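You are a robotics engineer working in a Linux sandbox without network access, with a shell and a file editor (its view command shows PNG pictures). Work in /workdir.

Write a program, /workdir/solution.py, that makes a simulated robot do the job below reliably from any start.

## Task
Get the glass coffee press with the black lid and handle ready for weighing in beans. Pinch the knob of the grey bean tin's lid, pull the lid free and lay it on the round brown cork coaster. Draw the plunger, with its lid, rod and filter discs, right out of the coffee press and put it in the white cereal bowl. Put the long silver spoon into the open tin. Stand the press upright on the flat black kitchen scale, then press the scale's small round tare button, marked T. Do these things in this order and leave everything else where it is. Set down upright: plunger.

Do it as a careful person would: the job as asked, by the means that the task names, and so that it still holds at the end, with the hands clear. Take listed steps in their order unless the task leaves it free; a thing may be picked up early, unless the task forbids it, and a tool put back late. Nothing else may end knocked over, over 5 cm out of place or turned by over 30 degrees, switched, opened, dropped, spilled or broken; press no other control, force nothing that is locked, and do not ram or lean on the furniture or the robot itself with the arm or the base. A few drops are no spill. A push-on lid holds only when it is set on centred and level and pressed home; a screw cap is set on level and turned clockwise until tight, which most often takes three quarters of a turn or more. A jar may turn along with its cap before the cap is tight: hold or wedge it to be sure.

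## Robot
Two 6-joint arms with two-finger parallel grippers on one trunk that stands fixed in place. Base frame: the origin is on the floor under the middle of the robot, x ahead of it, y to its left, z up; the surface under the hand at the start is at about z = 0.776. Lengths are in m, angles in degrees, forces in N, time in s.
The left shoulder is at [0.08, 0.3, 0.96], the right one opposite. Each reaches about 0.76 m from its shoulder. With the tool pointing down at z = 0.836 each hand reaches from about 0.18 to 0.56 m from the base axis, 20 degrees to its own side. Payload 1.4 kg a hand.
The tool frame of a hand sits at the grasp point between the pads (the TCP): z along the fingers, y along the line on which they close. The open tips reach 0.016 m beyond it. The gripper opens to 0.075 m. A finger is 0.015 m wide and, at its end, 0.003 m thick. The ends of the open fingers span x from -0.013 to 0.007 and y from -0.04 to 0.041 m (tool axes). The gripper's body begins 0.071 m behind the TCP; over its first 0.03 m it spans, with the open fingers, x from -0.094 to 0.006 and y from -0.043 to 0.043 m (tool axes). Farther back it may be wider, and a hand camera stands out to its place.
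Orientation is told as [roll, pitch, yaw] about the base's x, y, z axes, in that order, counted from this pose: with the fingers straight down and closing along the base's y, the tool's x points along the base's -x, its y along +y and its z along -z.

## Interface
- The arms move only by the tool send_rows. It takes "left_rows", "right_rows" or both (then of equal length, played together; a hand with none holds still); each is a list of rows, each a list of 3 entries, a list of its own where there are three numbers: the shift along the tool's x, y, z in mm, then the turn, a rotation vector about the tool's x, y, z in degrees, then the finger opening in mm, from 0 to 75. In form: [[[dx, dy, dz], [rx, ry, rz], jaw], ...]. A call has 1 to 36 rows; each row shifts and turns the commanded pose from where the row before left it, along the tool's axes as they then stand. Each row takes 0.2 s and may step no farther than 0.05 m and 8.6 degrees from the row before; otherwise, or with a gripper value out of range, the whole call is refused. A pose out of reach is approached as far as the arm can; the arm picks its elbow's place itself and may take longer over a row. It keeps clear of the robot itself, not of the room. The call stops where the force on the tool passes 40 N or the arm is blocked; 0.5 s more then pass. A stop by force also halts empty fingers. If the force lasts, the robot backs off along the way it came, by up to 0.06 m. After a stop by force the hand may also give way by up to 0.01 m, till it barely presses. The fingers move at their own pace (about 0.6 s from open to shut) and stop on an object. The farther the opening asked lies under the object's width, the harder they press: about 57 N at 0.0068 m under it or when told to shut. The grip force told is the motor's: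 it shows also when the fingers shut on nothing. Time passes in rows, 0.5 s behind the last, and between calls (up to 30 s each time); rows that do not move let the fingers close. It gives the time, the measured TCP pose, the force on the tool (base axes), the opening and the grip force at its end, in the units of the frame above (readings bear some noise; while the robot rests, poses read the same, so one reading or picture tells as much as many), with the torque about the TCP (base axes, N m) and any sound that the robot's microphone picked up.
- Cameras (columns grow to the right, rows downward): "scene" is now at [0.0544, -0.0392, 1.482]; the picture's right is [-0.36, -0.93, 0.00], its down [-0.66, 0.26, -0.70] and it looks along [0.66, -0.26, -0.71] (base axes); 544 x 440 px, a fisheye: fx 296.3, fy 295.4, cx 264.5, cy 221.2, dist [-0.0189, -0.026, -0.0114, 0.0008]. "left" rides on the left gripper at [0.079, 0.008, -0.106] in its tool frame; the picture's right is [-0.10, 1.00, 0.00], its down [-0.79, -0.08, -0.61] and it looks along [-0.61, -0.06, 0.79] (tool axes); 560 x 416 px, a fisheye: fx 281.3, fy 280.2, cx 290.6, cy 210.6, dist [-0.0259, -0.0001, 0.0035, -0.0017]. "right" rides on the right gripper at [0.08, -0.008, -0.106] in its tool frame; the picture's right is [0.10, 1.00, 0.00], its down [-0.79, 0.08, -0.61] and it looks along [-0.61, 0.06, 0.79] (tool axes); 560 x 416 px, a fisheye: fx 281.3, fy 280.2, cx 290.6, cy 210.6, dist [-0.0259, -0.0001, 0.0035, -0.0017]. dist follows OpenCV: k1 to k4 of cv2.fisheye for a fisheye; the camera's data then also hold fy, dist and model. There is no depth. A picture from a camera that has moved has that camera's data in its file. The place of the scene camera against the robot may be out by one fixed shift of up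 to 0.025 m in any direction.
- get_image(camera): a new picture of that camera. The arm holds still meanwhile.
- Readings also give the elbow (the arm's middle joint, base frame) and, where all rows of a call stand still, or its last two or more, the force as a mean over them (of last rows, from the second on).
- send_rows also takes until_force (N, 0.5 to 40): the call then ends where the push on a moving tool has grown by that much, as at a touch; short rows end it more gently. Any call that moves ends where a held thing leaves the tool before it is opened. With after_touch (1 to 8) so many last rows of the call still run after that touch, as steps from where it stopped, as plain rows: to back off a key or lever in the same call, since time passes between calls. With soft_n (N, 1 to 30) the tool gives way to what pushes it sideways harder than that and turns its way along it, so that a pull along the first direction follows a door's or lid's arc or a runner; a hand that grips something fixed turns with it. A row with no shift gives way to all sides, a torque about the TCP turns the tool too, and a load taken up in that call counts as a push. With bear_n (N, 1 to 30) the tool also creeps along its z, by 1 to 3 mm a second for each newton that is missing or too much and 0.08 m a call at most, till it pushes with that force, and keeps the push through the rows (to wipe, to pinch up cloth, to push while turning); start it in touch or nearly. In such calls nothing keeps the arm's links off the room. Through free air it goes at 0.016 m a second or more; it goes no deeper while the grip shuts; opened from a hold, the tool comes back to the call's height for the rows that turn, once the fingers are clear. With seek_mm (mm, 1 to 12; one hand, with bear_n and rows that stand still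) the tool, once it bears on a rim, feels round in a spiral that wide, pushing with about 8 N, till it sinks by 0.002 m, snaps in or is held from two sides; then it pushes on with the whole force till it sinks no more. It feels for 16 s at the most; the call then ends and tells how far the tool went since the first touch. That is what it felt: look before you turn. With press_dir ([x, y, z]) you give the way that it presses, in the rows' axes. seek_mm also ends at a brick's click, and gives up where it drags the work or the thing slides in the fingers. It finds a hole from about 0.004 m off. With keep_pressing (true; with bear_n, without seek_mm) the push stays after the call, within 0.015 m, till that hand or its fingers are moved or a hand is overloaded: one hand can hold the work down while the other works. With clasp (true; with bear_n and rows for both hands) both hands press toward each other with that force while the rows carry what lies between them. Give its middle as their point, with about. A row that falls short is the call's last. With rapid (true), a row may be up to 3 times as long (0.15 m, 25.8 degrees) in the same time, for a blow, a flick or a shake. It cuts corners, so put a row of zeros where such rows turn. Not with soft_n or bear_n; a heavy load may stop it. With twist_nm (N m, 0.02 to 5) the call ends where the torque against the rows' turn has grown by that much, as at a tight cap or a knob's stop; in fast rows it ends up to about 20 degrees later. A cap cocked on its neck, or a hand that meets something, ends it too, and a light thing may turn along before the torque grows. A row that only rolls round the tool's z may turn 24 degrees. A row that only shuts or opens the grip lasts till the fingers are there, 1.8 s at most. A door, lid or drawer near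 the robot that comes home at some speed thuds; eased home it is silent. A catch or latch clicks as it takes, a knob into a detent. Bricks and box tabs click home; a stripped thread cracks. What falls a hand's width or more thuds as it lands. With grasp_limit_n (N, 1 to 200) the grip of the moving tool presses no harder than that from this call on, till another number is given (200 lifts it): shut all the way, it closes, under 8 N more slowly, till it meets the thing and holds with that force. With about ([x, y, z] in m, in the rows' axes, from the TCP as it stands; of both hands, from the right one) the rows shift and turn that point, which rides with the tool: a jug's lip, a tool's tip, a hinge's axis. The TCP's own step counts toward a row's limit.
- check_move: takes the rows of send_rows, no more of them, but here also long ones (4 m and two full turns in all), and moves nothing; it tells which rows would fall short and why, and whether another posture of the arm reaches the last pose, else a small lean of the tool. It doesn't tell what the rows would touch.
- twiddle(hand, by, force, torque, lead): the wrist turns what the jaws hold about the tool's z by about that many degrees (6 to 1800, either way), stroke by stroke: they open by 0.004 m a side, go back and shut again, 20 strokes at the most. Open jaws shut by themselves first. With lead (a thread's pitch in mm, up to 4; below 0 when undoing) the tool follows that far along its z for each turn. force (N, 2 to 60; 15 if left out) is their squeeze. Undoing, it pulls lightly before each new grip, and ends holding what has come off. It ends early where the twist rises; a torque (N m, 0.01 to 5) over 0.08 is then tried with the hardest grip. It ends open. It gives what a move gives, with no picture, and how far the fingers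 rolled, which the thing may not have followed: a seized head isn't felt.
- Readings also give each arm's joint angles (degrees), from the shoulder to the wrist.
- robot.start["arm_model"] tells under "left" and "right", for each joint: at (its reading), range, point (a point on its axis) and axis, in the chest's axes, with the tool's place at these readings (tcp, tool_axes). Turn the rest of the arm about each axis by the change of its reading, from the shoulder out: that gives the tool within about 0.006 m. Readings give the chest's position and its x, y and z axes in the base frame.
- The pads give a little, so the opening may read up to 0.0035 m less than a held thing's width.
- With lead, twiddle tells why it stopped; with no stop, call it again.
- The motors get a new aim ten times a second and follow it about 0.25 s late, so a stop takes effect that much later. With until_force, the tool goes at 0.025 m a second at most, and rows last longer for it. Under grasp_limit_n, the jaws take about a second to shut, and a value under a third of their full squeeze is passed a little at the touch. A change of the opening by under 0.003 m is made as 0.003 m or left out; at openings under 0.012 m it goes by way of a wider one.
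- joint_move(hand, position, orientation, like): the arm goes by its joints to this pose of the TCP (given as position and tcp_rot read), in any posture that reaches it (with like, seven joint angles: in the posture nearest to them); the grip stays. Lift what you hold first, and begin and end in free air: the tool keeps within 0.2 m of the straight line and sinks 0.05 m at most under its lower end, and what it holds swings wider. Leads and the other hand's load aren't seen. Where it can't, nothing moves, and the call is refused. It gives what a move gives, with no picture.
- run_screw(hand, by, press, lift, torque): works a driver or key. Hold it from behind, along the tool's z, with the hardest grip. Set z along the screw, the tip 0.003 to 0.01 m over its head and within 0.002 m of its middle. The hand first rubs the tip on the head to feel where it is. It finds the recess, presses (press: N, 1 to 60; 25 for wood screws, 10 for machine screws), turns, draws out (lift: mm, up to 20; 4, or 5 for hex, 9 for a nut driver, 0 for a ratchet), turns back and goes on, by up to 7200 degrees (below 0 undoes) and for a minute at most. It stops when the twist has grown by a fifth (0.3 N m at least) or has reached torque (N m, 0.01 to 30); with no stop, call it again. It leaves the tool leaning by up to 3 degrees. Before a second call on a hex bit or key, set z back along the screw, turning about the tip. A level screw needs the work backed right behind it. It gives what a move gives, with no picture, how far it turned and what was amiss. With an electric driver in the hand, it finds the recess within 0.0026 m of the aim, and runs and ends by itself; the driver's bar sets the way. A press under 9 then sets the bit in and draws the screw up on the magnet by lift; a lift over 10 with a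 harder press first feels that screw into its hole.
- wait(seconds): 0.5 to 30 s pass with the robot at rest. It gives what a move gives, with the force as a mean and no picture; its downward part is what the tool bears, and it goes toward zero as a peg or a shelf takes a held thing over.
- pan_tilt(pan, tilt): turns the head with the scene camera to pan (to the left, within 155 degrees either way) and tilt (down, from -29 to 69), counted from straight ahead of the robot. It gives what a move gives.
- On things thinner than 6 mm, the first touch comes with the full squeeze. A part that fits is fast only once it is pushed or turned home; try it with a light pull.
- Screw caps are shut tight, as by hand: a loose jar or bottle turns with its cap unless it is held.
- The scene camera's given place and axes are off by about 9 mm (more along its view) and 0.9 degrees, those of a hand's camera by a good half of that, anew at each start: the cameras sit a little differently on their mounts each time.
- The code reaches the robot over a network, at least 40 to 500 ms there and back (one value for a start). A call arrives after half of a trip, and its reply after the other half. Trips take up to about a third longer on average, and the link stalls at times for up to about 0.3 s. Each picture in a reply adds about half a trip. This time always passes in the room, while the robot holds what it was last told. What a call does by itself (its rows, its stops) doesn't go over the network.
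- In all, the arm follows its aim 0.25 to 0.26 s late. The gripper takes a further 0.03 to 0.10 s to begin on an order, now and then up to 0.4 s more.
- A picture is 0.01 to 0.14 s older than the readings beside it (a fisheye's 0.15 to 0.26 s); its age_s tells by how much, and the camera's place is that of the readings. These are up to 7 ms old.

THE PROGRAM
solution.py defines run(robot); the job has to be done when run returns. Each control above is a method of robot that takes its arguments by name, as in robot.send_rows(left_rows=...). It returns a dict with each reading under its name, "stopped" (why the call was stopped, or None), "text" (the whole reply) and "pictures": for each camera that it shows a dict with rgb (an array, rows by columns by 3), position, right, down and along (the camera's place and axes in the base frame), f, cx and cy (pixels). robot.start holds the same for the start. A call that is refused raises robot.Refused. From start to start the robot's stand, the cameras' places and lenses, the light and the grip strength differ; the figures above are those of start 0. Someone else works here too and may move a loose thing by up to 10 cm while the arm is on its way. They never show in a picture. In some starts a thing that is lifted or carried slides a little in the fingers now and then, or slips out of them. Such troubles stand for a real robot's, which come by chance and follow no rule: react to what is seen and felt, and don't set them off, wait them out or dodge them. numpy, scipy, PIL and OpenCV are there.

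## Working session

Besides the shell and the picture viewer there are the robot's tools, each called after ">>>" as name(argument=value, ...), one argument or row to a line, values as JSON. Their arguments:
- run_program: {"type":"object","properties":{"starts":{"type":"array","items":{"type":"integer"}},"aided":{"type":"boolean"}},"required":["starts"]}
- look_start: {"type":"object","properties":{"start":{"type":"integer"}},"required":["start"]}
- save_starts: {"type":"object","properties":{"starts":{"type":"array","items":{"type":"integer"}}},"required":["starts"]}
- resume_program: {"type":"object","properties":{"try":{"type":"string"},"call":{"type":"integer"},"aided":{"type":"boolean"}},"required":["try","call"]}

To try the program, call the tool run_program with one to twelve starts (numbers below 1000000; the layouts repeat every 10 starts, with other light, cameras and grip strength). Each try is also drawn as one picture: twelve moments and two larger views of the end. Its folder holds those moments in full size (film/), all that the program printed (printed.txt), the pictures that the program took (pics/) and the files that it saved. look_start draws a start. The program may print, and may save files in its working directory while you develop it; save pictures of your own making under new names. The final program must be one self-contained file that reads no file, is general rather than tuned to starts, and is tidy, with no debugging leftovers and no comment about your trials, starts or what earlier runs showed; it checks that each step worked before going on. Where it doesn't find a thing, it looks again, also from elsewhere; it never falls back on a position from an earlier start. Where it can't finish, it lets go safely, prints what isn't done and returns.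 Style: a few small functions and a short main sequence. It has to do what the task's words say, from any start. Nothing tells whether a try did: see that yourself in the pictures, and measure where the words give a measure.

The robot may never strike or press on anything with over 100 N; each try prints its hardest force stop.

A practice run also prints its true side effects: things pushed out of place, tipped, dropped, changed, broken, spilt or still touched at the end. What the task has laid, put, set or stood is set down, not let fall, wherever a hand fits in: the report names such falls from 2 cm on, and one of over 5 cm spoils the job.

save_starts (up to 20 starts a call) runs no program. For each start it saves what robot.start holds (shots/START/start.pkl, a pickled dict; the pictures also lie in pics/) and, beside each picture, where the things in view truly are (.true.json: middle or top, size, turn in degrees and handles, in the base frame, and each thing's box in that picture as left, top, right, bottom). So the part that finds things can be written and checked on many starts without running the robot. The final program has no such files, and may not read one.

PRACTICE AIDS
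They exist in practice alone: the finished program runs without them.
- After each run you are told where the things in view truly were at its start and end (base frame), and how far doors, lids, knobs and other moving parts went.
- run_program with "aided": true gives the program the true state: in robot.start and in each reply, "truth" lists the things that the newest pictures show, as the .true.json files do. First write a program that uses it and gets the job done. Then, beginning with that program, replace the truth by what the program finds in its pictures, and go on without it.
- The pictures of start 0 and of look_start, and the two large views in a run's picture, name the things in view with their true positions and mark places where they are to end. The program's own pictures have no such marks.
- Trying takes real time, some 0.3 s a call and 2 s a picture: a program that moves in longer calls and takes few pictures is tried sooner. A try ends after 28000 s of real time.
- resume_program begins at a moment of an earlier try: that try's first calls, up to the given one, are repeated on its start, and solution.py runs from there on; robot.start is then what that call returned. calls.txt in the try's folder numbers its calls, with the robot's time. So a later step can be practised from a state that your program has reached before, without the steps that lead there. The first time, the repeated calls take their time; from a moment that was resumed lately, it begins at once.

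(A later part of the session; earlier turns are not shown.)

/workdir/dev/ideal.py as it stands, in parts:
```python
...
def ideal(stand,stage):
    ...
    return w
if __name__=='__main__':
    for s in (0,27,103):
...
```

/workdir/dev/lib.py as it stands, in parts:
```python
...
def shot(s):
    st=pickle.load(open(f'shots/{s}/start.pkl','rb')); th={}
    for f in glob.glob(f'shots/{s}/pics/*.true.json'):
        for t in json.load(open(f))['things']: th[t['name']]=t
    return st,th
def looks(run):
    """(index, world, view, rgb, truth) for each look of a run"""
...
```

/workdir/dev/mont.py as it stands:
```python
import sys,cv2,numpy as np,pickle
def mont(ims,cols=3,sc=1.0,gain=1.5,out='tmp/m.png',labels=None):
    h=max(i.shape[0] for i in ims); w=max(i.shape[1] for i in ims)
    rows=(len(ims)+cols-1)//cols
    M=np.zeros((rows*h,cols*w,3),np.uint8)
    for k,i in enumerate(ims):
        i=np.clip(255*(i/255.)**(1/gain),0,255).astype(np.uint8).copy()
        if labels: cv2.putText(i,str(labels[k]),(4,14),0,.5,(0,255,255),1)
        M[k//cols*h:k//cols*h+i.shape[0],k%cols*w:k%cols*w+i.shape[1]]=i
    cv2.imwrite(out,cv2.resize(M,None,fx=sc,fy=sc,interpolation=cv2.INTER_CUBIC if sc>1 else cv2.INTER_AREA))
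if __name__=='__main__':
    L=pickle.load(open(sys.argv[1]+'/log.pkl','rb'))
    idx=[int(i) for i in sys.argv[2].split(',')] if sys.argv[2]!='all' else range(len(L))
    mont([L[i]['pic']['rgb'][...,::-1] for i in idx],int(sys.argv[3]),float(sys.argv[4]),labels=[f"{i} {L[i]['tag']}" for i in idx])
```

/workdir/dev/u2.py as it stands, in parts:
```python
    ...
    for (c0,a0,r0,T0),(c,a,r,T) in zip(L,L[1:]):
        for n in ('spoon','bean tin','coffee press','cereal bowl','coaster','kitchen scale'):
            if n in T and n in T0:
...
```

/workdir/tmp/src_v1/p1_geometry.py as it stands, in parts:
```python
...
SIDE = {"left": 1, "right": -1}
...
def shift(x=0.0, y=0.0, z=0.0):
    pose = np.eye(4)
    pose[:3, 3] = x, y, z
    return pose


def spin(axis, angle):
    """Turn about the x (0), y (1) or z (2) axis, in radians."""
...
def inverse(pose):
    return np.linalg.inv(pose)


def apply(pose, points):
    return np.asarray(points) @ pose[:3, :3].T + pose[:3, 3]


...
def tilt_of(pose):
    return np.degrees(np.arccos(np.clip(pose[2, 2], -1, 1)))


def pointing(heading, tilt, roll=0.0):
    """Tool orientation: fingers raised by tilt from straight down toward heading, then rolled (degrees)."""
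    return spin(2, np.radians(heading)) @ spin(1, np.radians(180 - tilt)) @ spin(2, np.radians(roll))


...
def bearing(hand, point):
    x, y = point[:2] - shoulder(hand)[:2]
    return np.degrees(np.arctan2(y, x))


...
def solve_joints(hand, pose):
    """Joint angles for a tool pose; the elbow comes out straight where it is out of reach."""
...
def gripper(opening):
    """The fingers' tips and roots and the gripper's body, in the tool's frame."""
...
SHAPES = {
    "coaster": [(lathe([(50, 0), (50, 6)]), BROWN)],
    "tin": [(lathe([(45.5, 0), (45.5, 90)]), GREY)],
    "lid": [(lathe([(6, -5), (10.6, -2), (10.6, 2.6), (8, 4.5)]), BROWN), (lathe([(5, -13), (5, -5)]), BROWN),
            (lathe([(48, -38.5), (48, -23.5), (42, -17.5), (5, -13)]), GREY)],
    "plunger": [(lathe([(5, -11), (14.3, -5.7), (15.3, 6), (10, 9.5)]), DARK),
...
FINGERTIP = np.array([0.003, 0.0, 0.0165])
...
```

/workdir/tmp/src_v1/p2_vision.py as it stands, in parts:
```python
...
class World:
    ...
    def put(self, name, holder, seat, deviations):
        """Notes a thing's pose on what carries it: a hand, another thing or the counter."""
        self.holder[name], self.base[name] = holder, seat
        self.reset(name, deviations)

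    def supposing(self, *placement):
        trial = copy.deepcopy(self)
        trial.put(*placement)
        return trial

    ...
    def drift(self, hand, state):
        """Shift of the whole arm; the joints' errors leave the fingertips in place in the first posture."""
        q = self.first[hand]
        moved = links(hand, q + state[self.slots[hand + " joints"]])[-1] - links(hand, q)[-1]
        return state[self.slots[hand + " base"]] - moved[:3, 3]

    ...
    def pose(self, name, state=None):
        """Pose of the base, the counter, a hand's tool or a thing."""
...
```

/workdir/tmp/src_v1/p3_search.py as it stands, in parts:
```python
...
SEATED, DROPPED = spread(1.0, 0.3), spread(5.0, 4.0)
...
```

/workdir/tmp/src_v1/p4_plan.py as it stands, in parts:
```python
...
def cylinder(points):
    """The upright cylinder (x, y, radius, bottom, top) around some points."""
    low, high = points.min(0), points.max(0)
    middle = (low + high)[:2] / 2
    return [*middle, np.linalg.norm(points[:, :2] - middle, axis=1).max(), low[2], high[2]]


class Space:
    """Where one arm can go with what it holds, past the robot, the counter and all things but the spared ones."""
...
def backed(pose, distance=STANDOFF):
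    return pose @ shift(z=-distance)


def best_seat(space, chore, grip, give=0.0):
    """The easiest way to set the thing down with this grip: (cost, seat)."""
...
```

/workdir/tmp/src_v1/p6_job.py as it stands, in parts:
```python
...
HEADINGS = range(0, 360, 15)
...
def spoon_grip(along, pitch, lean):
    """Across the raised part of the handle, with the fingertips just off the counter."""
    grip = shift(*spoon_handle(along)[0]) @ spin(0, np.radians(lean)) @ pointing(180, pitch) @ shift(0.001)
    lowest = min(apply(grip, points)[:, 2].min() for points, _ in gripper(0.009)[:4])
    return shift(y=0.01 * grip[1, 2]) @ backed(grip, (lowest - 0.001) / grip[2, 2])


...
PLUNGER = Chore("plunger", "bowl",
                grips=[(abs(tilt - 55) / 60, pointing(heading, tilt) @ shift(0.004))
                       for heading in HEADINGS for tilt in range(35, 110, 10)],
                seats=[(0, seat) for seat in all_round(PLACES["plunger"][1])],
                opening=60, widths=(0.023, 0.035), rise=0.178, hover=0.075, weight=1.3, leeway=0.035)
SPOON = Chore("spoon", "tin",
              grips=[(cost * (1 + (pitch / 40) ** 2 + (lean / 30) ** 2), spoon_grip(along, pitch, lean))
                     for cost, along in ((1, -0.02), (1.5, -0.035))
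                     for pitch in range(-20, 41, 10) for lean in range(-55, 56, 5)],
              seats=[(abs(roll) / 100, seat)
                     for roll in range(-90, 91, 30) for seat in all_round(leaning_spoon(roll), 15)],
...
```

View /workdir/tmp/m.png

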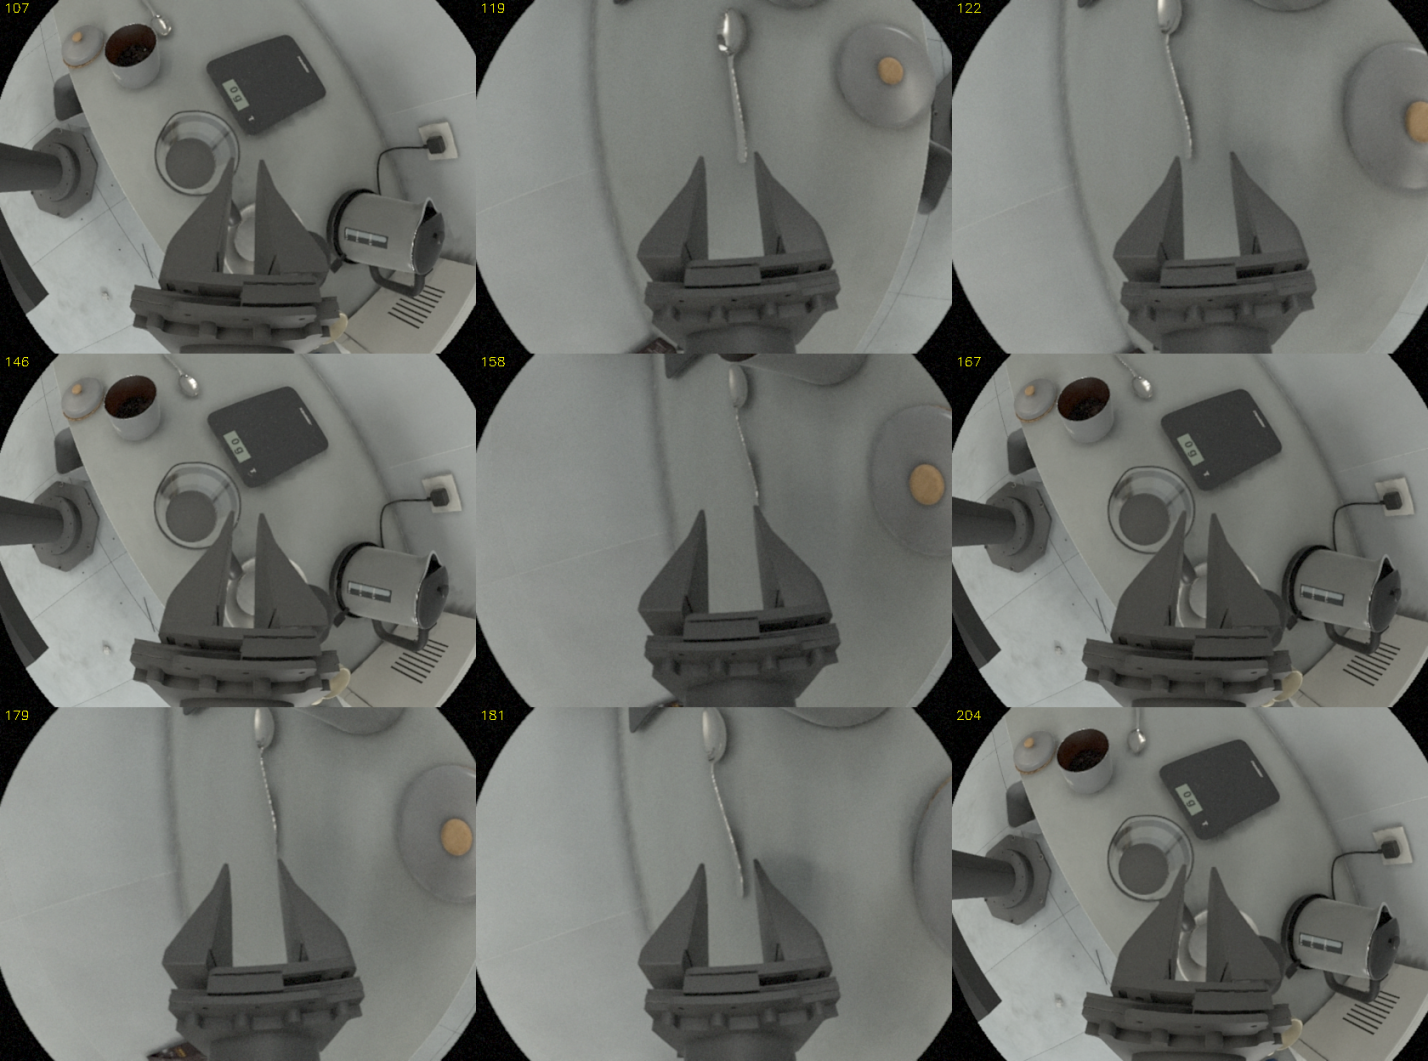

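>>> save_starts(
  starts=[1000,1001,1002,1003,1004,1005,1006,1007,1008,1009,1010,1011,1012,1013,1014,1015,1016,1017,1018,1019],
)

```text
shots/1000: start.pkl, pics/000_scene.true.json, pics/000_right.true.json, pics/000_left.true.json
shots/1001: start.pkl, pics/000_scene.true.json, pics/000_right.true.json, pics/000_left.true.json
shots/1002: start.pkl, pics/000_scene.true.json, pics/000_right.true.json, pics/000_left.true.json
shots/1003: start.pkl, pics/000_scene.true.json, pics/000_right.true.json, pics/000_left.true.json
shots/1004: start.pkl, pics/000_scene.true.json, pics/000_right.true.json, pics/000_left.true.json
shots/1005: start.pkl, pics/000_scene.true.json, pics/000_right.true.json, pics/000_left.true.json
shots/1006: start.pkl, pics/000_scene.true.json, pics/000_right.true.json, pics/000_left.true.json
shots/1007: start.pkl, pics/000_scene.true.json, pics/000_right.true.json, pics/000_left.true.json
shots/1008: start.pkl, pics/000_scene.true.json, pics/000_right.true.json, pics/000_left.true.json
shots/1009: start.pkl, pics/000_scene.true.json, pics/000_right.true.json, pics/000_left.true.json
shots/1010: start.pkl, pics/000_scene.true.json, pics/000_right.true.json, pics/000_left.true.json
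shots/1011: start.pkl, pics/000_scene.true.json, pics/000_right.true.json, pics/000_left.true.json
shots/1012: start.pkl, pics/000_scene.true.json, pics/000_right.true.json, pics/000_left.true.json
shots/1013: start.pkl, pics/000_scene.true.json, pics/000_right.true.json, pics/000_left.true.json
shots/1014: start.pkl, pics/000_scene.true.json, pics/000_right.true.json, pics/000_left.true.json
shots/1015: start.pkl, pics/000_scene.true.json, pics/000_right.true.json, pics/000_left.true.json
shots/1016: start.pkl, pics/000_scene.true.json, pics/000_right.true.json, pics/000_left.true.json
shots/1017: start.pkl, pics/000_scene.true.json, pics/000_right.true.json, pics/000_left.true.json
shots/1018: start.pkl, pics/000_scene.true.json, pics/000_right.true.json, pics/000_left.true.json
shots/1019: start.pkl, pics/000_scene.true.json, pics/000_right.true.json, pics/000_left.true.json
```

>>> save_starts(
  starts=[1020,1021,1022,1023,1024,1025,1026,1027,1028,1029,1030,1031,1032,1033,1034,1035,1036,1037,1038,1039],
)

```text
shots/1020: start.pkl, pics/000_scene.true.json, pics/000_right.true.json, pics/000_left.true.json
shots/1021: start.pkl, pics/000_scene.true.json, pics/000_right.true.json, pics/000_left.true.json
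shots/1022: start.pkl, pics/000_scene.true.json, pics/000_right.true.json, pics/000_left.true.json
shots/1023: start.pkl, pics/000_scene.true.json, pics/000_right.true.json, pics/000_left.true.json
shots/1024: start.pkl, pics/000_scene.true.json, pics/000_right.true.json, pics/000_left.true.json
shots/1025: start.pkl, pics/000_scene.true.json, pics/000_right.true.json, pics/000_left.true.json
shots/1026: start.pkl, pics/000_scene.true.json, pics/000_right.true.json, pics/000_left.true.json
shots/1027: start.pkl, pics/000_scene.true.json, pics/000_right.true.json, pics/000_left.true.json
shots/1028: start.pkl, pics/000_scene.true.json, pics/000_right.true.json, pics/000_left.true.json
shots/1029: start.pkl, pics/000_scene.true.json, pics/000_right.true.json, pics/000_left.true.json
shots/1030: start.pkl, pics/000_scene.true.json, pics/000_right.true.json, pics/000_left.true.json
shots/1031: start.pkl, pics/000_scene.true.json, pics/000_right.true.json, pics/000_left.true.json
shots/1032: start.pkl, pics/000_scene.true.json, pics/000_right.true.json, pics/000_left.true.json
shots/1033: start.pkl, pics/000_scene.true.json, pics/000_right.true.json, pics/000_left.true.json
shots/1034: start.pkl, pics/000_scene.true.json, pics/000_right.true.json, pics/000_left.true.json
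shots/1035: start.pkl, pics/000_scene.true.json, pics/000_right.true.json, pics/000_left.true.json
shots/1036: start.pkl, pics/000_scene.true.json, pics/000_right.true.json, pics/000_left.true.json
shots/1037: start.pkl, pics/000_scene.true.json, pics/000_right.true.json, pics/000_left.true.json
shots/1038: start.pkl, pics/000_scene.true.json, pics/000_right.true.json, pics/000_left.true.json
shots/1039: start.pkl, pics/000_scene.true.json, pics/000_right.true.json, pics/000_left.true.json
```

>>> save_starts(
  starts=[1040,1041,1042,1043,1044,1045,1046,1047,1048,1049,1050,1051,1052,1053,1054,1055,1056,1057,1058,1059],
)

```text
shots/1040: start.pkl, pics/000_scene.true.json, pics/000_right.true.json, pics/000_left.true.json
shots/1041: start.pkl, pics/000_scene.true.json, pics/000_right.true.json, pics/000_left.true.json
shots/1042: start.pkl, pics/000_scene.true.json, pics/000_right.true.json, pics/000_left.true.json
shots/1043: start.pkl, pics/000_scene.true.json, pics/000_right.true.json, pics/000_left.true.json
shots/1044: start.pkl, pics/000_scene.true.json, pics/000_right.true.json, pics/000_left.true.json
shots/1045: start.pkl, pics/000_scene.true.json, pics/000_right.true.json, pics/000_left.true.json
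shots/1046: start.pkl, pics/000_scene.true.json, pics/000_right.true.json, pics/000_left.true.json
shots/1047: start.pkl, pics/000_scene.true.json, pics/000_right.true.json, pics/000_left.true.json
shots/1048: start.pkl, pics/000_scene.true.json, pics/000_right.true.json, pics/000_left.true.json
shots/1049: start.pkl, pics/000_scene.true.json, pics/000_right.true.json, pics/000_left.true.json
shots/1050: start.pkl, pics/000_scene.true.json, pics/000_right.true.json, pics/000_left.true.json
shots/1051: start.pkl, pics/000_scene.true.json, pics/000_right.true.json, pics/000_left.true.json
shots/1052: start.pkl, pics/000_scene.true.json, pics/000_right.true.json, pics/000_left.true.json
shots/1053: start.pkl, pics/000_scene.true.json, pics/000_right.true.json, pics/000_left.true.json
shots/1054: start.pkl, pics/000_scene.true.json, pics/000_right.true.json, pics/000_left.true.json
shots/1055: start.pkl, pics/000_scene.true.json, pics/000_right.true.json, pics/000_left.true.json
shots/1056: start.pkl, pics/000_scene.true.json, pics/000_right.true.json, pics/000_left.true.json
shots/1057: start.pkl, pics/000_scene.true.json, pics/000_right.true.json, pics/000_left.true.json
shots/1058: start.pkl, pics/000_scene.true.json, pics/000_right.true.json, pics/000_left.true.json
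shots/1059: start.pkl, pics/000_scene.true.json, pics/000_right.true.json, pics/000_left.true.json
```

>>> save_starts(
  starts=[1060,1061,1062,1063,1064,1065,1066,1067,1068,1069,1070,1071,1072,1073,1074,1075,1076,1077,1078,1079],
)

```text
shots/1060: start.pkl, pics/000_scene.true.json, pics/000_right.true.json, pics/000_left.true.json
shots/1061: start.pkl, pics/000_scene.true.json, pics/000_right.true.json, pics/000_left.true.json
shots/1062: start.pkl, pics/000_scene.true.json, pics/000_right.true.json, pics/000_left.true.json
shots/1063: start.pkl, pics/000_scene.true.json, pics/000_right.true.json, pics/000_left.true.json
shots/1064: start.pkl, pics/000_scene.true.json, pics/000_right.true.json, pics/000_left.true.json
shots/1065: start.pkl, pics/000_scene.true.json, pics/000_right.true.json, pics/000_left.true.json
shots/1066: start.pkl, pics/000_scene.true.json, pics/000_right.true.json, pics/000_left.true.json
shots/1067: start.pkl, pics/000_scene.true.json, pics/000_right.true.json, pics/000_left.true.json
shots/1068: start.pkl, pics/000_scene.true.json, pics/000_right.true.json, pics/000_left.true.json
shots/1069: start.pkl, pics/000_scene.true.json, pics/000_right.true.json, pics/000_left.true.json
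shots/1070: start.pkl, pics/000_scene.true.json, pics/000_right.true.json, pics/000_left.true.json
shots/1071: start.pkl, pics/000_scene.true.json, pics/000_right.true.json, pics/000_left.true.json
shots/1072: start.pkl, pics/000_scene.true.json, pics/000_right.true.json, pics/000_left.true.json
shots/1073: start.pkl, pics/000_scene.true.json, pics/000_right.true.json, pics/000_left.true.json
shots/1074: start.pkl, pics/000_scene.true.json, pics/000_right.true.json, pics/000_left.true.json
shots/1075: start.pkl, pics/000_scene.true.json, pics/000_right.true.json, pics/000_left.true.json
shots/1076: start.pkl, pics/000_scene.true.json, pics/000_right.true.json, pics/000_left.true.json
shots/1077: start.pkl, pics/000_scene.true.json, pics/000_right.true.json, pics/000_left.true.json
shots/1078: start.pkl, pics/000_scene.true.json, pics/000_right.true.json, pics/000_left.true.json
shots/1079: start.pkl, pics/000_scene.true.json, pics/000_right.true.json, pics/000_left.true.json
```

>>> save_starts(
  starts=[1080,1081,1082,1083,1084,1085,1086,1087,1088,1089,1090,1091,1092,1093,1094,1095,1096,1097,1098,1099],
)

```text
shots/1080: start.pkl, pics/000_scene.true.json, pics/000_right.true.json, pics/000_left.true.json
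shots/1081: start.pkl, pics/000_scene.true.json, pics/000_right.true.json, pics/000_left.true.json
shots/1082: start.pkl, pics/000_scene.true.json, pics/000_right.true.json, pics/000_left.true.json
shots/1083: start.pkl, pics/000_scene.true.json, pics/000_right.true.json, pics/000_left.true.json
shots/1084: start.pkl, pics/000_scene.true.json, pics/000_right.true.json, pics/000_left.true.json
shots/1085: start.pkl, pics/000_scene.true.json, pics/000_right.true.json, pics/000_left.true.json
shots/1086: start.pkl, pics/000_scene.true.json, pics/000_right.true.json, pics/000_left.true.json
shots/1087: start.pkl, pics/000_scene.true.json, pics/000_right.true.json, pics/000_left.true.json
shots/1088: start.pkl, pics/000_scene.true.json, pics/000_right.true.json, pics/000_left.true.json
shots/1089: start.pkl, pics/000_scene.true.json, pics/000_right.true.json, pics/000_left.true.json
shots/1090: start.pkl, pics/000_scene.true.json, pics/000_right.true.json, pics/000_left.true.json
shots/1091: start.pkl, pics/000_scene.true.json, pics/000_right.true.json, pics/000_left.true.json
shots/1092: start.pkl, pics/000_scene.true.json, pics/000_right.true.json, pics/000_left.true.json
shots/1093: start.pkl, pics/000_scene.true.json, pics/000_right.true.json, pics/000_left.true.json
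shots/1094: start.pkl, pics/000_scene.true.json, pics/000_right.true.json, pics/000_left.true.json
shots/1095: start.pkl, pics/000_scene.true.json, pics/000_right.true.json, pics/000_left.true.json
shots/1096: start.pkl, pics/000_scene.true.json, pics/000_right.true.json, pics/000_left.true.json
shots/1097: start.pkl, pics/000_scene.true.json, pics/000_right.true.json, pics/000_left.true.json
shots/1098: start.pkl, pics/000_scene.true.json, pics/000_right.true.json, pics/000_left.true.json
shots/1099: start.pkl, pics/000_scene.true.json, pics/000_right.true.json, pics/000_left.true.json
```

```bash
cd /workdir && cat > dev/u1.py <<'E'
from lib import *
import collections
C=collections.defaultdict(list)
for s in sorted(int(p.split('/')[1]) for p in glob.glob('shots/*')):
    st,T=shot(s)
    t=T.get('bean tin')
    if not t: print(s,'no tin'); continue
    C[(round(t['centre'][0],3),round(t['centre'][1],3),t['yaw'],s%10)].append(s)
for k,v in sorted(C.items(),key=lambda x:(x[0][3],x[0][0])):
    if len(v)<12: print(k,v)
E
OMP_NUM_THREADS=1 python3 dev/u1.py
```

```text
(0.584, -0.191, -95.0, 1) [11, 1081, 1091]
(0.252, 0.597, -4.0, 2) [12]
(0.491, 0.282, -51.0, 3) [103, 1083]
(0.594, -0.144, -90.0, 4) [34, 54, 84, 94, 1034]
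(0.591, -0.162, -91.0, 5) [5, 45, 95, 1025, 1055, 1065, 1085]
(0.578, -0.165, -91.0, 6) [66, 1076]
(0.539, -0.299, -133.0, 7) [27, 1007]
(0.569, -0.204, -97.0, 9) [9, 1059]
```

```bash
cd /workdir && cat > dev/u4.py <<'E'
from ideal import *
def cost_grip(world, chore):
    options, least, best, thing = [], np.inf, None, world.pose(chore.thing)
    for hand in SIDE:
        here = Space(world, hand, 1000 * chore.widths[0], [chore.thing, world.holder[chore.thing]])
        there = Space(world, hand, 1000 * chore.widths[0], [chore.thing])
        for cost, grip in chore.grips:
            c = here.cost([thing @ grip, backed(thing @ grip), shift(z=chore.rise) @ thing @ grip])
            options.append((cost+c, there, grip,c))
    for cost, there, grip,c in sorted(options, key=first):
        if cost < least - 0.3 and (total := cost + best_seat(there, chore, grip)[0]) < least:
            z=grip[:3,2]
            least, best = total, '%s p%d l%d %.1f+%.1f'%(there.hand[0], round(-np.degrees(np.arcsin(z[0]))),round(np.degrees(np.arctan2(z[1],-z[2]))),c,total-cost)
    return least,best
def room(w,name):
    pts=np.vstack([apply(w.pose(name),p) for p,_ in SHAPES[name]])
    cyl=np.array([cylinder(apply(w.pose(n),p)) for n in w.things if n!=name for p,_ in SHAPES[n]])
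    return (np.linalg.norm(pts[:,None,:2]-cyl[:,:2],axis=2)-cyl[:,2]).min()
if __name__=='__main__':
    S=replace(SPOON,grips=[(cost * (1 + (pitch / 40) ** 2 + (lean / 30) ** 2), spoon_grip(along, pitch, lean))
                     for cost, along in ((1, -0.02), (1.5, -0.035))
                     for pitch in range(-20, 51, 10) for lean in range(-55, 56, 5)])
    w=ideal('s7',2)
    print(cost_grip(w,S))
    for turn in (0,30,60,-30,-60,-90):
      for dx in (-0.1,-0.05,0,0.05,0.1):
        for dy in (-0.05,0,0.05):
            seat=w.seat('spoon')@shift(dx,dy)@spin(2,np.radians(turn)); w2=w.supposing('spoon','counter',seat,SEATED)
            r=room(w2,'spoon')
            if r<0.005: continue
            a=cost_grip(w2,S)
            if a[1]: print(turn,dx,dy,'room %.3f'%r,a[1],'|',cost_grip(w,replace(S,place='counter',seats=[(0,seat)],hover=.035,slant=0))[1])
E
time OMP_NUM_THREADS=1 python3 dev/u4.py
```

```text
(inf, None)
0 -0.1 -0.05 room 0.053 r p30 l50 2.5+2.3 | None
0 -0.05 -0.05 room 0.045 r p20 l40 1.6+0.8 | None
0 -0.05 0 room 0.069 r p20 l55 3.7+0.7 | None
0 0 0.05 room 0.075 r p30 l35 1.7+1.7 | None
0 0.05 0.05 room 0.031 r p20 l30 1.4+0.7 | None
30 -0.1 -0.05 room 0.087 r p20 l40 1.3+0.8 | None
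30 -0.1 0 room 0.134 r p20 l50 1.3+0.9 | None
30 -0.1 0.05 room 0.170 r p30 l55 2.4+2.3 | None
30 -0.05 -0.05 room 0.071 r p10 l35 1.1+0.4 | None
30 -0.05 0 room 0.101 r p10 l45 1.0+0.4 | None
30 -0.05 0.05 room 0.121 r p20 l45 1.5+0.8 | None
30 0 -0.05 room 0.031 r p10 l25 1.3+0.3 | r p40 l10 1.8+1.9
30 0 0 room 0.070 r p10 l30 1.2+0.3 | None
30 0 0.05 room 0.072 r p10 l40 1.1+0.4 | None
30 0.05 0 room 0.045 r p0 l25 1.2+0.3 | None
30 0.05 0.05 room 0.024 r p10 l30 1.1+0.3 | None
60 -0.1 -0.05 room 0.103 r p0 l40 1.2+0.3 | None
60 -0.1 0 room 0.122 r p0 l50 1.1+0.3 | None
60 -0.1 0.05 room 0.151 r p0 l55 2.0+0.4 | None
60 -0.05 -0.05 room 0.055 r p0 l30 1.1+0.3 | None
60 -0.05 0 room 0.081 r p0 l35 1.3+0.3 | None
60 -0.05 0.05 room 0.117 r p0 l45 1.2+0.3 | None
60 0 -0.05 room 0.010 r p0 l20 1.2+0.3 | None
60 0 0 room 0.048 r p0 l25 1.3+0.3 | None
60 0 0.05 room 0.093 r p-10 l35 1.3+0.4 | None
60 0.05 0 room 0.033 r p-20 l15 1.4+0.4 | None
60 0.05 0.05 room 0.046 r p-10 l25 1.6+0.4 | None
-30 0.1 0.05 room 0.024 r p30 l15 2.1+1.7 | r p50 l5 1.2+0.9
-90 -0.1 -0.05 room 0.050 r p20 l-45 1.2+0.8 | None
-90 -0.1 0 room 0.075 r p30 l-50 1.7+2.3 | None
-90 -0.05 0 room 0.040 r p20 l-45 1.2+0.8 | None
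-90 -0.05 0.05 room 0.084 r p30 l-55 1.3+2.0 | None
-90 0 0 room 0.022 r p20 l-35 1.1+0.8 | None
real	0m11.102s
user	0m11.055s
sys	0m0.044s
```

```bash
cd /workdir && cat > dev/u5.py <<'E'
from u4 import *
rng=np.random.default_rng(int(sys.argv[1]))
TOUCH=[(tilt/60,pointing(h,tilt,roll)) for h in range(-45,46,15) for tilt in range(20,66,5) for roll in (-110,-90,-60,0,60,90,110)]
PTS=np.vstack([p for p,_ in gripper(0)[:4]])
def touch(w,hand,point):
    sp=Space(w,hand,0,['spoon']); F=shift(*point)@spin(2,np.radians(bearing(hand,point)))
    return min(((c+sp.cost([F@shift(z=0.004)@t@shift(*-FINGERTIP)]),F@t) for c,t in TOUCH),key=first)
if sys.argv[1]=='0':
    w=ideal('f1',2)
    for d in np.arange(0.70,0.79,0.01):
        c,P=touch(w,'left',np.array([0.06+d,0.3,0.775])); w.put('spoon','counter',shift(0.06+d,0.28)@spin(2,-np.pi/2),SEATED)
        print(round(d,2),round(c,2),round(180-tilt_of(P)),np.round(np.degrees(solve_joints('left',P@shift(*-FINGERTIP)))),cost_grip(w,SPOON)[1])
for k in range(40):
    st=['f1','f4','f6','f9'][k%4]; w=ideal(st,2); w.mean[0]=0.782
    while True:
        a=rng.uniform(0,6.28); d=rng.uniform(.05,.1); seat=w.seat('spoon')@shift(d*np.cos(a),d*np.sin(a))@spin(2,rng.normal()*.1)
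        w2=w.supposing('spoon','counter',seat,SEATED)
        if room(w2,'spoon')>0.005: break
    P=w2.pose('spoon'); r=cost_grip(w2,SPOON); o=''
    if r[0]>6:
        for hand in SIDE:
            for al in (-0.07,-0.03,0.015):
                c=touch(w2,hand,apply(P,[al,0.018,0]))[0]
                if c<np.inf: o+=' %s%d:%.1f'%(hand[0],al*1000,c)
    print(st,np.round([d*np.cos(a)*1000,d*np.sin(a)*1000]),'%.1f'%r[0],r[1],o)
E
time OMP_NUM_THREADS=1 python3 dev/u5.py 0
```

```text
0.7 2.11 50 [-5. 73. 53.  4. 86. 87.] l p10 l50 1.0+0.4
0.71 2.19 55 [-5. 74. 55. -4. 86. 87.] l p10 l50 1.2+0.4
0.72 2.28 55 [-5. 78. 48. -1. 86. 87.] l p10 l55 1.1+0.4
0.73 2.37 60 [-5. 80. 48. -8. 86. 88.] l p10 l55 1.6+0.4
0.74 2.49 65 [ -5.  83.  47. -14.  86.  88.] l p10 l55 3.4+0.2
0.75 2.61 65 [  0.  83.  45. -13.  77. -96.] None
0.76 3.07 65 [  0.  88.  36.  -8.  77. -96.] None
0.77 inf 20 [-7. 86. 14. 68. 74. 60.] None
0.78 inf 20 [-6. 86. 14. 68. 74. 60.] None
0.79 inf 20 [-6. 86. 14. 68. 74. 60.] None
f1 [-41. -48.] 4.1 r p10 l40 1.0+0.3 
f4 [90.  9.] 8.2 l p-20 l45 2.3+0.6  l-70:2.3 l-30:2.5 r-70:2.4
f6 [-68. -54.] 4.0 l p0 l20 1.9+0.7 
f9 [42. 83.] inf None  r-70:2.7 r-30:2.4 r15:2.5
f1 [-22.  68.] inf None  l-70:3.5 r-30:2.8 r15:2.4
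f4 [59. 59.] inf None  l-70:2.6 r-70:2.8 r-30:3.7
f6 [-52. -46.] 4.2 r p20 l35 1.0+0.5 
f9 [ 84. -10.] 4.3 r p-10 l40 1.1+0.4 
f1 [-26. -64.] 3.7 r p10 l35 1.0+0.3 
f4 [-94.   9.] 4.6 l p-10 l30 1.8+0.8 
f6 [-49.  61.] 6.2 l p-20 l45 2.0+0.7  l-70:2.2 l-30:2.3 l15:2.6 r-30:2.9 r15:2.6
f9 [-56. -37.] 4.2 r p20 l35 1.0+0.6 
f1 [79. 46.] inf None  r-70:2.4 r-30:2.8
f4 [ 6. 94.] inf None  l-70:3.3
f6 [-30.  49.] 5.7 l p-10 l45 1.8+0.6 
f9 [-49.  34.] 6.1 r p10 l50 1.8+0.4  l-70:2.2 l-30:2.3 l15:2.6 r-70:2.5 r-30:2.3 r15:2.2
f1 [-57. -31.] 4.6 l p-10 l30 1.6+0.9 
f4 [30. 92.] inf None 
f6 [64. 50.] inf None  l-70:2.5 l-30:3.2 r-70:2.2 r-30:2.4
f9 [-91.  36.] 5.9 l p-10 l45 1.9+0.7 
f1 [97. -3.] 5.5 r p-10 l40 1.2+0.1 
f4 [-24. -94.] 3.4 r p10 l30 1.0+0.3 
f6 [93.  9.] 9.0 l p-20 l45 3.1+0.6  l-70:2.3 l-30:2.6 r-70:2.1
f9 [ 55. -15.] 3.5 r p10 l25 1.4+0.3 
f1 [10. 90.] inf None  r15:3.4
f4 [-8. 77.] 8.9 l p-10 l55 1.9+0.4  l-70:2.5 l-30:2.8
f6 [-39. -34.] 4.5 l p0 l25 2.1+0.6 
f9 [87.  9.] 4.8 r p-10 l40 1.6+0.4 
f1 [61. 27.] inf None  l-70:2.6 r-70:2.2 r-30:2.1
f4 [ 5. 94.] inf None 
f6 [46. 45.] 8.5 l p-20 l50 2.0+0.5  l-70:2.4 l-30:2.6 r-70:2.3 r-30:2.4 r15:2.5
f9 [-85. -30.] 4.3 l p0 l35 1.3+0.6 
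f1 [-17.  69.] inf None  l-70:2.8 r-70:4.1 r-30:2.7 r15:2.5
f4 [-69. -70.] 4.1 r p20 l35 1.0+0.4 
f6 [-75. -26.] 4.8 r p20 l40 1.1+0.7 
f9 [43. 56.] 5.1 r p20 l40 1.4+0.7 
f1 [88. 24.] inf None  r-70:2.3 r-30:2.3
f4 [73. 39.] inf None  l-70:2.5 l-30:3.0 r-70:2.9
f6 [-29. -93.] 3.2 r p10 l25 1.1+0.3 
f9 [-67.  32.] 5.9 l p-10 l50 1.4+0.6 
real	0m12.061s
user	0m12.020s
sys	0m0.036s
```

```bash
cd /workdir && cat > dev/u6.py <<'E'
from u4 import *
rng=np.random.default_rng(int(sys.argv[1]))
def swing(turn): return shift(0.064)@spin(2,np.radians(turn))@shift(-0.064)
def rake(w,turn):
    P=w.pose('spoon'); s=np.sign(turn); out=[]
    for hand in SIDE:
        sp=Space(w,hand,0,['spoon'])
        for al in (-0.07,-0.045):
          for h in range(-60,61,15):
            for tilt in range(25,66,5):
              for roll in (-90,-60,0,60,90):
                t=P@shift(al,0.016*s,0.004)@pointing(90*s+h,tilt,roll)@shift(*-FINGERTIP)
                tip=apply(t,FINGERTIP); end=shift(*apply(P@swing(turn)@inverse(P),tip)-tip)@t
                c=tilt/60+abs(h)/60+sp.cost([t,backed(t),end,backed(end)])
                out.append((c,'%s %d h%d t%d r%d'%(hand[0],al*1000,h,tilt,roll)))
    return min(out)
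def case(w2):
    r=cost_grip(w2,SPOON); o=''
    if r[0]>7:
        for turn in (25,45,-25):
            w3=w2.supposing('spoon','counter',w2.seat('spoon')@swing(turn),SEATED)
            if room(w3,'spoon')<0: continue
            g=cost_grip(w3,SPOON)
            if g[1]:
                c,txt=rake(w2,turn); o+=' | %d: %.1f %s <- %s'%(turn,g[0],g[1][:10],'%.1f %s'%(c,txt) if c<np.inf else None)
        print(tag,'%.1f'%r[0],o)
tag='s7'; case(ideal('s7',2))
for k in range(70):
    st=['f1','f4','f6','f9','s7'][k%5]; w=ideal(st,2); w.mean[0]=0.782
    while True:
        a=rng.uniform(0,6.28); d=rng.uniform(.05,.1); seat=w.seat('spoon')@shift(d*np.cos(a),d*np.sin(a))@spin(2,rng.normal()*.1)
        w2=w.supposing('spoon','counter',seat,SEATED)
        if room(w2,'spoon')>0.005: break
    tag='%s %s'%(st,np.round([d*np.cos(a)*1000,d*np.sin(a)*1000])); case(w2)
E
time OMP_NUM_THREADS=1 python3 dev/u6.py 0
```

```text
s7 inf  | 25: 3.5 r p10 l25  <- 2.5 r -45 h15 t45 r60 | 45: 2.9 r p10 l20  <- 3.9 r -45 h45 t35 r-90
f4 [90.  9.] 8.2  | 25: 6.1 r p-20 l25 <- 3.1 l -70 h-30 t50 r-90
f9 [42. 83.] inf  | 25: 4.4 r p0 l40 1 <- None | 45: 4.2 r p-20 l25 <- None
s7 [-22.  68.] inf  | 25: 4.8 r p10 l45  <- 3.7 r -45 h45 t55 r-90 | 45: 3.8 r p0 l35 1 <- None
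f1 [59. 59.] inf  | 25: 4.3 r p-10 l35 <- None | 45: 5.8 r p-20 l15 <- None
s7 [-94.   9.] inf  | 25: 5.3 r p20 l45  <- 3.3 r -45 h30 t60 r90 | 45: 4.1 r p10 l35  <- None
f1 [-49.  61.] 8.8  | 25: 5.2 r p0 l50 1 <- 2.7 l -70 h-15 t60 r-90 | 45: 4.8 r p-10 l35 <- 2.8 l -70 h-15 t55 r-90
f6 [79. 46.] inf  | 25: 5.2 r p-20 l35 <- 3.6 l -70 h-30 t60 r-90
f9 [ 6. 94.] 10.5  | 25: 5.0 r p0 l45 1 <- None | 45: 4.5 r p-20 l30 <- None
s7 [-30.  49.] inf  | 25: 4.4 r p10 l40  <- 3.1 r -45 h45 t55 r-90 | 45: 3.6 r p10 l30  <- None
f6 [30. 92.] inf  | 25: 5.6 r p-10 l50 <- 4.0 l -70 h-15 t65 r-90 | 45: 4.9 r p-20 l30 <- None
s7 [-91.  36.] inf  | 25: 5.5 r p10 l50  <- None | 45: 4.3 r p0 l40 1 <- None
f6 [93.  9.] 9.0  | 25: 4.5 r p-20 l25 <- 2.7 r -70 h30 t35 r-90
f1 [-8. 77.] inf  | 25: 5.2 r p0 l50 1 <- None | 45: 4.7 r p-20 l30 <- None
f6 [87.  9.] 8.2  | 25: 4.4 r p-20 l25 <- 3.0 l -70 h-30 t50 r-90
f9 [61. 27.] inf  | 25: 3.7 r p-20 l25 <- 3.2 r -70 h30 t35 r-90
s7 [ 5. 94.] 10.4  | 25: 4.8 r p20 l40  <- 4.1 r -45 h45 t55 r-90 | 45: 3.8 r p10 l35  <- None
f1 [46. 45.] inf  | 25: 4.1 r p-10 l35 <- 3.5 l -70 h-15 t65 r-90 | 45: 4.3 r p-20 l20 <- None
f1 [43. 56.] inf  | 25: 4.2 r p0 l35 1 <- None | 45: 4.2 r p-20 l20 <- None
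f4 [88. 24.] inf  | 25: 5.7 r p-20 l35 <- 4.7 l -45 h-30 t60 r-90
f6 [73. 39.] inf  | 25: 4.2 r p-20 l35 <- 2.9 l -70 h-15 t55 r-90
s7 [-67.  32.] inf  | 25: 5.0 r p20 l40  <- 3.2 r -45 h30 t60 r90 | 45: 3.9 r p10 l35  <- None
f1 [-56.  83.] inf  | 25: 6.3 r p10 l55  <- 3.1 l -70 h0 t65 r-90 | 45: 5.2 r p-10 l45 <- 3.1 l -70 h0 t65 r-90
f4 [39. 86.] inf  | 45: 6.2 r p-20 l30 <- None
f9 [53. 65.] inf  | 25: 4.2 r p0 l35 1 <- None | 45: 3.7 r p-20 l25 <- None
f9 [-25.  54.] 9.2  | 25: 4.4 r p10 l40  <- 2.7 l -70 h-15 t65 r-90 | 45: 4.0 r p-10 l30 <- 3.0 l -70 h0 t60 r-90
s7 [27. 74.] inf  | 25: 4.2 r p10 l40  <- 3.1 r -45 h45 t50 r-90 | 45: 3.5 r p0 l30 1 <- None
f4 [59. 37.] inf  | 25: 5.2 r p-20 l30 <- 2.8 l -70 h-30 t50 r-90
f9 [84. 40.] inf  | 25: 4.8 r p-20 l30 <- None
s7 [-58.   1.] 10.0  | 25: 4.3 r p10 l40  <- 3.2 r -45 h30 t50 r90 | 45: 3.5 r p10 l30  <- 3.4 r -45 h30 t45 r90
f1 [-35.  78.] inf  | 25: 5.6 r p10 l50  <- 3.2 l -70 h0 t65 r-90 | 45: 4.9 r p-20 l35 <- 3.2 l -70 h0 t65 r-90
s7 [-49.  45.] 9.0  | 25: 4.3 r p10 l40  <- 4.0 r -45 h45 t50 r-90 | 45: 3.6 r p0 l30 1 <- None
s7 [-92.  14.] inf  | 25: 5.4 r p20 l45  <- 3.4 r -45 h30 t60 r90 | 45: 4.2 r p10 l40  <- None
f1 [-24.  85.] inf  | 25: 6.3 r p10 l50  <- None | 45: 4.9 r p-10 l40 <- None
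f4 [58. 39.] 9.9  | 25: 5.0 r p-10 l40 <- 2.8 l -70 h-15 t60 r-90 | 45: 5.0 r p-20 l25 <- None
real	0m33.739s
user	0m33.697s
sys	0m0.032s
```

```bash
cd /workdir && cat > dev/u7.py <<'E'
from u4 import *
rng=np.random.default_rng(0)
def sweeps(alongs,off,pull,dt,hs,rolls,tilts):
    return [(tilt/60+abs(h)/60,np.array([shift(al,y,0.004)@pointing(90+h,tilt-d,roll)@shift(*-FINGERTIP) for y,d in ((off,0),(off-pull,dt))])) for al in alongs for h in hs for tilt in tilts for roll in rolls]
def ok(w,S):
    P=w.pose('spoon'); sp={h:Space(w,h,0,['spoon']) for h in SIDE}
    return min(c+sp[h].cost([*P@s,*backed(P@s)]) for h in SIDE for c,s in S)
W=[ideal('s7',2)]
for k in range(120):
    st=['f1','f4','f6','f9'][k%4]; w=ideal(st,2); w.mean[0]=0.782
    while True:
        a=rng.uniform(0,6.28); d=rng.uniform(.05,.1); seat=w.seat('spoon')@shift(d*np.cos(a),d*np.sin(a))@spin(2,rng.normal()*.1)
        w2=w.supposing('spoon','counter',seat,SEATED)
        if room(w2,'spoon')>0.005: break
    if cost_grip(w2,SPOON)[0]>8: W.append(w2)
H=range(-45,46,15); T=range(25,66,5)
for a in [((-0.07,-0.045),0.016,0.06,0,H,(-90,-60,0,60,90),T),((-0.075,-0.045),0.014,0.06,0,H,(-90,90),T),((-0.075,-0.045),0.014,0.06,10,H,(-90,90),T),((-0.08,-0.045),0.012,0.06,10,H,(-90,90),range(25,71,5)),((-0.08,-0.045),0.012,0.06,10,H,(-100,-75,75,100),range(25,71,5)),((-0.08,-0.05,-0.02),0.012,0.06,10,H,(-90,90),range(25,71,5))]:
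    t0=time.time(); S=sweeps(*a); r=np.array([ok(w,S) for w in W]); print(a,len(S),np.isfinite(r).sum(),len(W),round(r[0],1),round((time.time()-t0)/len(W),2))
E
time OMP_NUM_THREADS=1 python3 dev/u7.py
```

```text
((-0.07, -0.045), 0.016, 0.06, 0, range(-45, 46, 15), (-90, -60, 0, 60, 90), range(25, 66, 5)) 630 32 44 2.5 0.1
((-0.075, -0.045), 0.014, 0.06, 0, range(-45, 46, 15), (-90, 90), range(25, 66, 5)) 252 37 44 3.0 0.06
((-0.075, -0.045), 0.014, 0.06, 10, range(-45, 46, 15), (-90, 90), range(25, 66, 5)) 252 42 44 2.7 0.06
((-0.08, -0.045), 0.012, 0.06, 10, range(-45, 46, 15), (-90, 90), range(25, 71, 5)) 280 42 44 2.7 0.07
((-0.08, -0.045), 0.012, 0.06, 10, range(-45, 46, 15), (-100, -75, 75, 100), range(25, 71, 5)) 560 40 44 2.5 0.12
((-0.08, -0.05, -0.02), 0.012, 0.06, 10, range(-45, 46, 15), (-90, 90), range(25, 71, 5)) 420 42 44 2.5 0.11
real	0m43.153s
user	0m43.096s
sys	0m0.032s
```

```bash
cd /workdir && cat > dev/u8.py <<'E'
from u4 import *
n,w,v,rgb,T=list(looks('runs/043_start103'))[-1]
print(w.pose('bowl')[:3,3],T['cereal bowl']['centre'],w.drift('right',w.mean),np.degrees(w.mean[w.slots['right joints']]))
for depth in (0,0.004,0.008,0.011):
  for step in (10,5):
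    C=replace(PLUNGER,grips=[(abs(tilt - 55) / 60, pointing(heading, tilt) @ shift(0.004,0,-depth)) for heading in HEADINGS for tilt in range(35, 116, step)])
    print(depth,step,cost_grip(w,C),cost_grip(ideal((0.491,0.282,-51),1),C))
E
OMP_NUM_THREADS=1 python3 dev/u8.py; python3 - <<'E'
import pickle
st=pickle.load(open('/workdir/shots/0/start.pkl','rb'))
print([ (j['range']) for j in st['arm_model']['right']['joints']] if 'joints' in st['arm_model']['right'] else st['arm_model']['right'])
E
```

```text
[ 0.78261454 -0.02015325  0.78112941] [0.768, -0.008, 0.815] [0. 0. 0.] [0. 0. 0. 0. 0. 0.]
0 10 (inf, None) (np.float64(2.569668808868161), 'r p0 l105 0.4+1.3')
0 5 (inf, None) (np.float64(2.109960446759266), 'r p-15 l100 0.2+1.2')
0.004 10 (inf, None) (np.float64(2.287326838273894), 'r p0 l105 0.4+1.0')
0.004 5 (inf, None) (np.float64(1.6078754345292023), 'r p0 l100 0.2+0.7')
0.008 10 (np.float64(2.6310063359878333), 'r p0 l105 0.4+1.4') (np.float64(1.5885716518192958), 'r p0 l95 0.1+0.8')
0.008 5 (np.float64(2.6310063359878333), 'r p0 l105 0.4+1.4') (np.float64(1.3628702890909363), 'r p0 l100 0.2+0.4')
0.011 10 (np.float64(2.1354787786601084), 'r p0 l105 0.4+0.9') (np.float64(1.3135856021814334), 'r p0 l95 0.1+0.6')
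0.011 5 (np.float64(2.1354787786601084), 'r p0 l105 0.4+0.9') (np.float64(1.2596598038522724), 'r p0 l100 0.2+0.3')
{'at': [0.32, 26.83, 0.0, 93.41, 60.03, 90.34, -0.22], 'range': [[-148.0, 173.0], [-88.0, 118.0], [0.0, 0.0], [2.0, 175.0], [-88.0, 88.0], [2.0, 178.0], [-118.0, 118.0]], 'point': [[0.06, -0.3, -0.0409], [0.08, -0.2999, 0.0], [0.08, -0.2999, 0.0], [0.1992, -0.2992, 0.2356], [0.441, -0.2979, 0.164], [0.4802, -0.2977, 0.0898], [0.4405, -0.2981, 0.0547]], 'axis': [[0.0, 0.0, 1.0], [-0.0055, 1.0, 0.0], [0.0, 0.0, 0.0], [-0.0055, 1.0, 0.0], [-0.0055, 1.0, 0.0], [-1.0, -0.0055, 0.0047], [-0.0047, -0.0059, -1.0]], 'slides': [False, False, False, False, False, False, False], 'tcp': [0.3959, -0.2993, -0.0761], 'tool_axes': [[-0.9999, -0.0094, 0.0047], [-0.0094, 0.9999, -0.0059], [-0.0047, -0.0059, -1.0]]}
```

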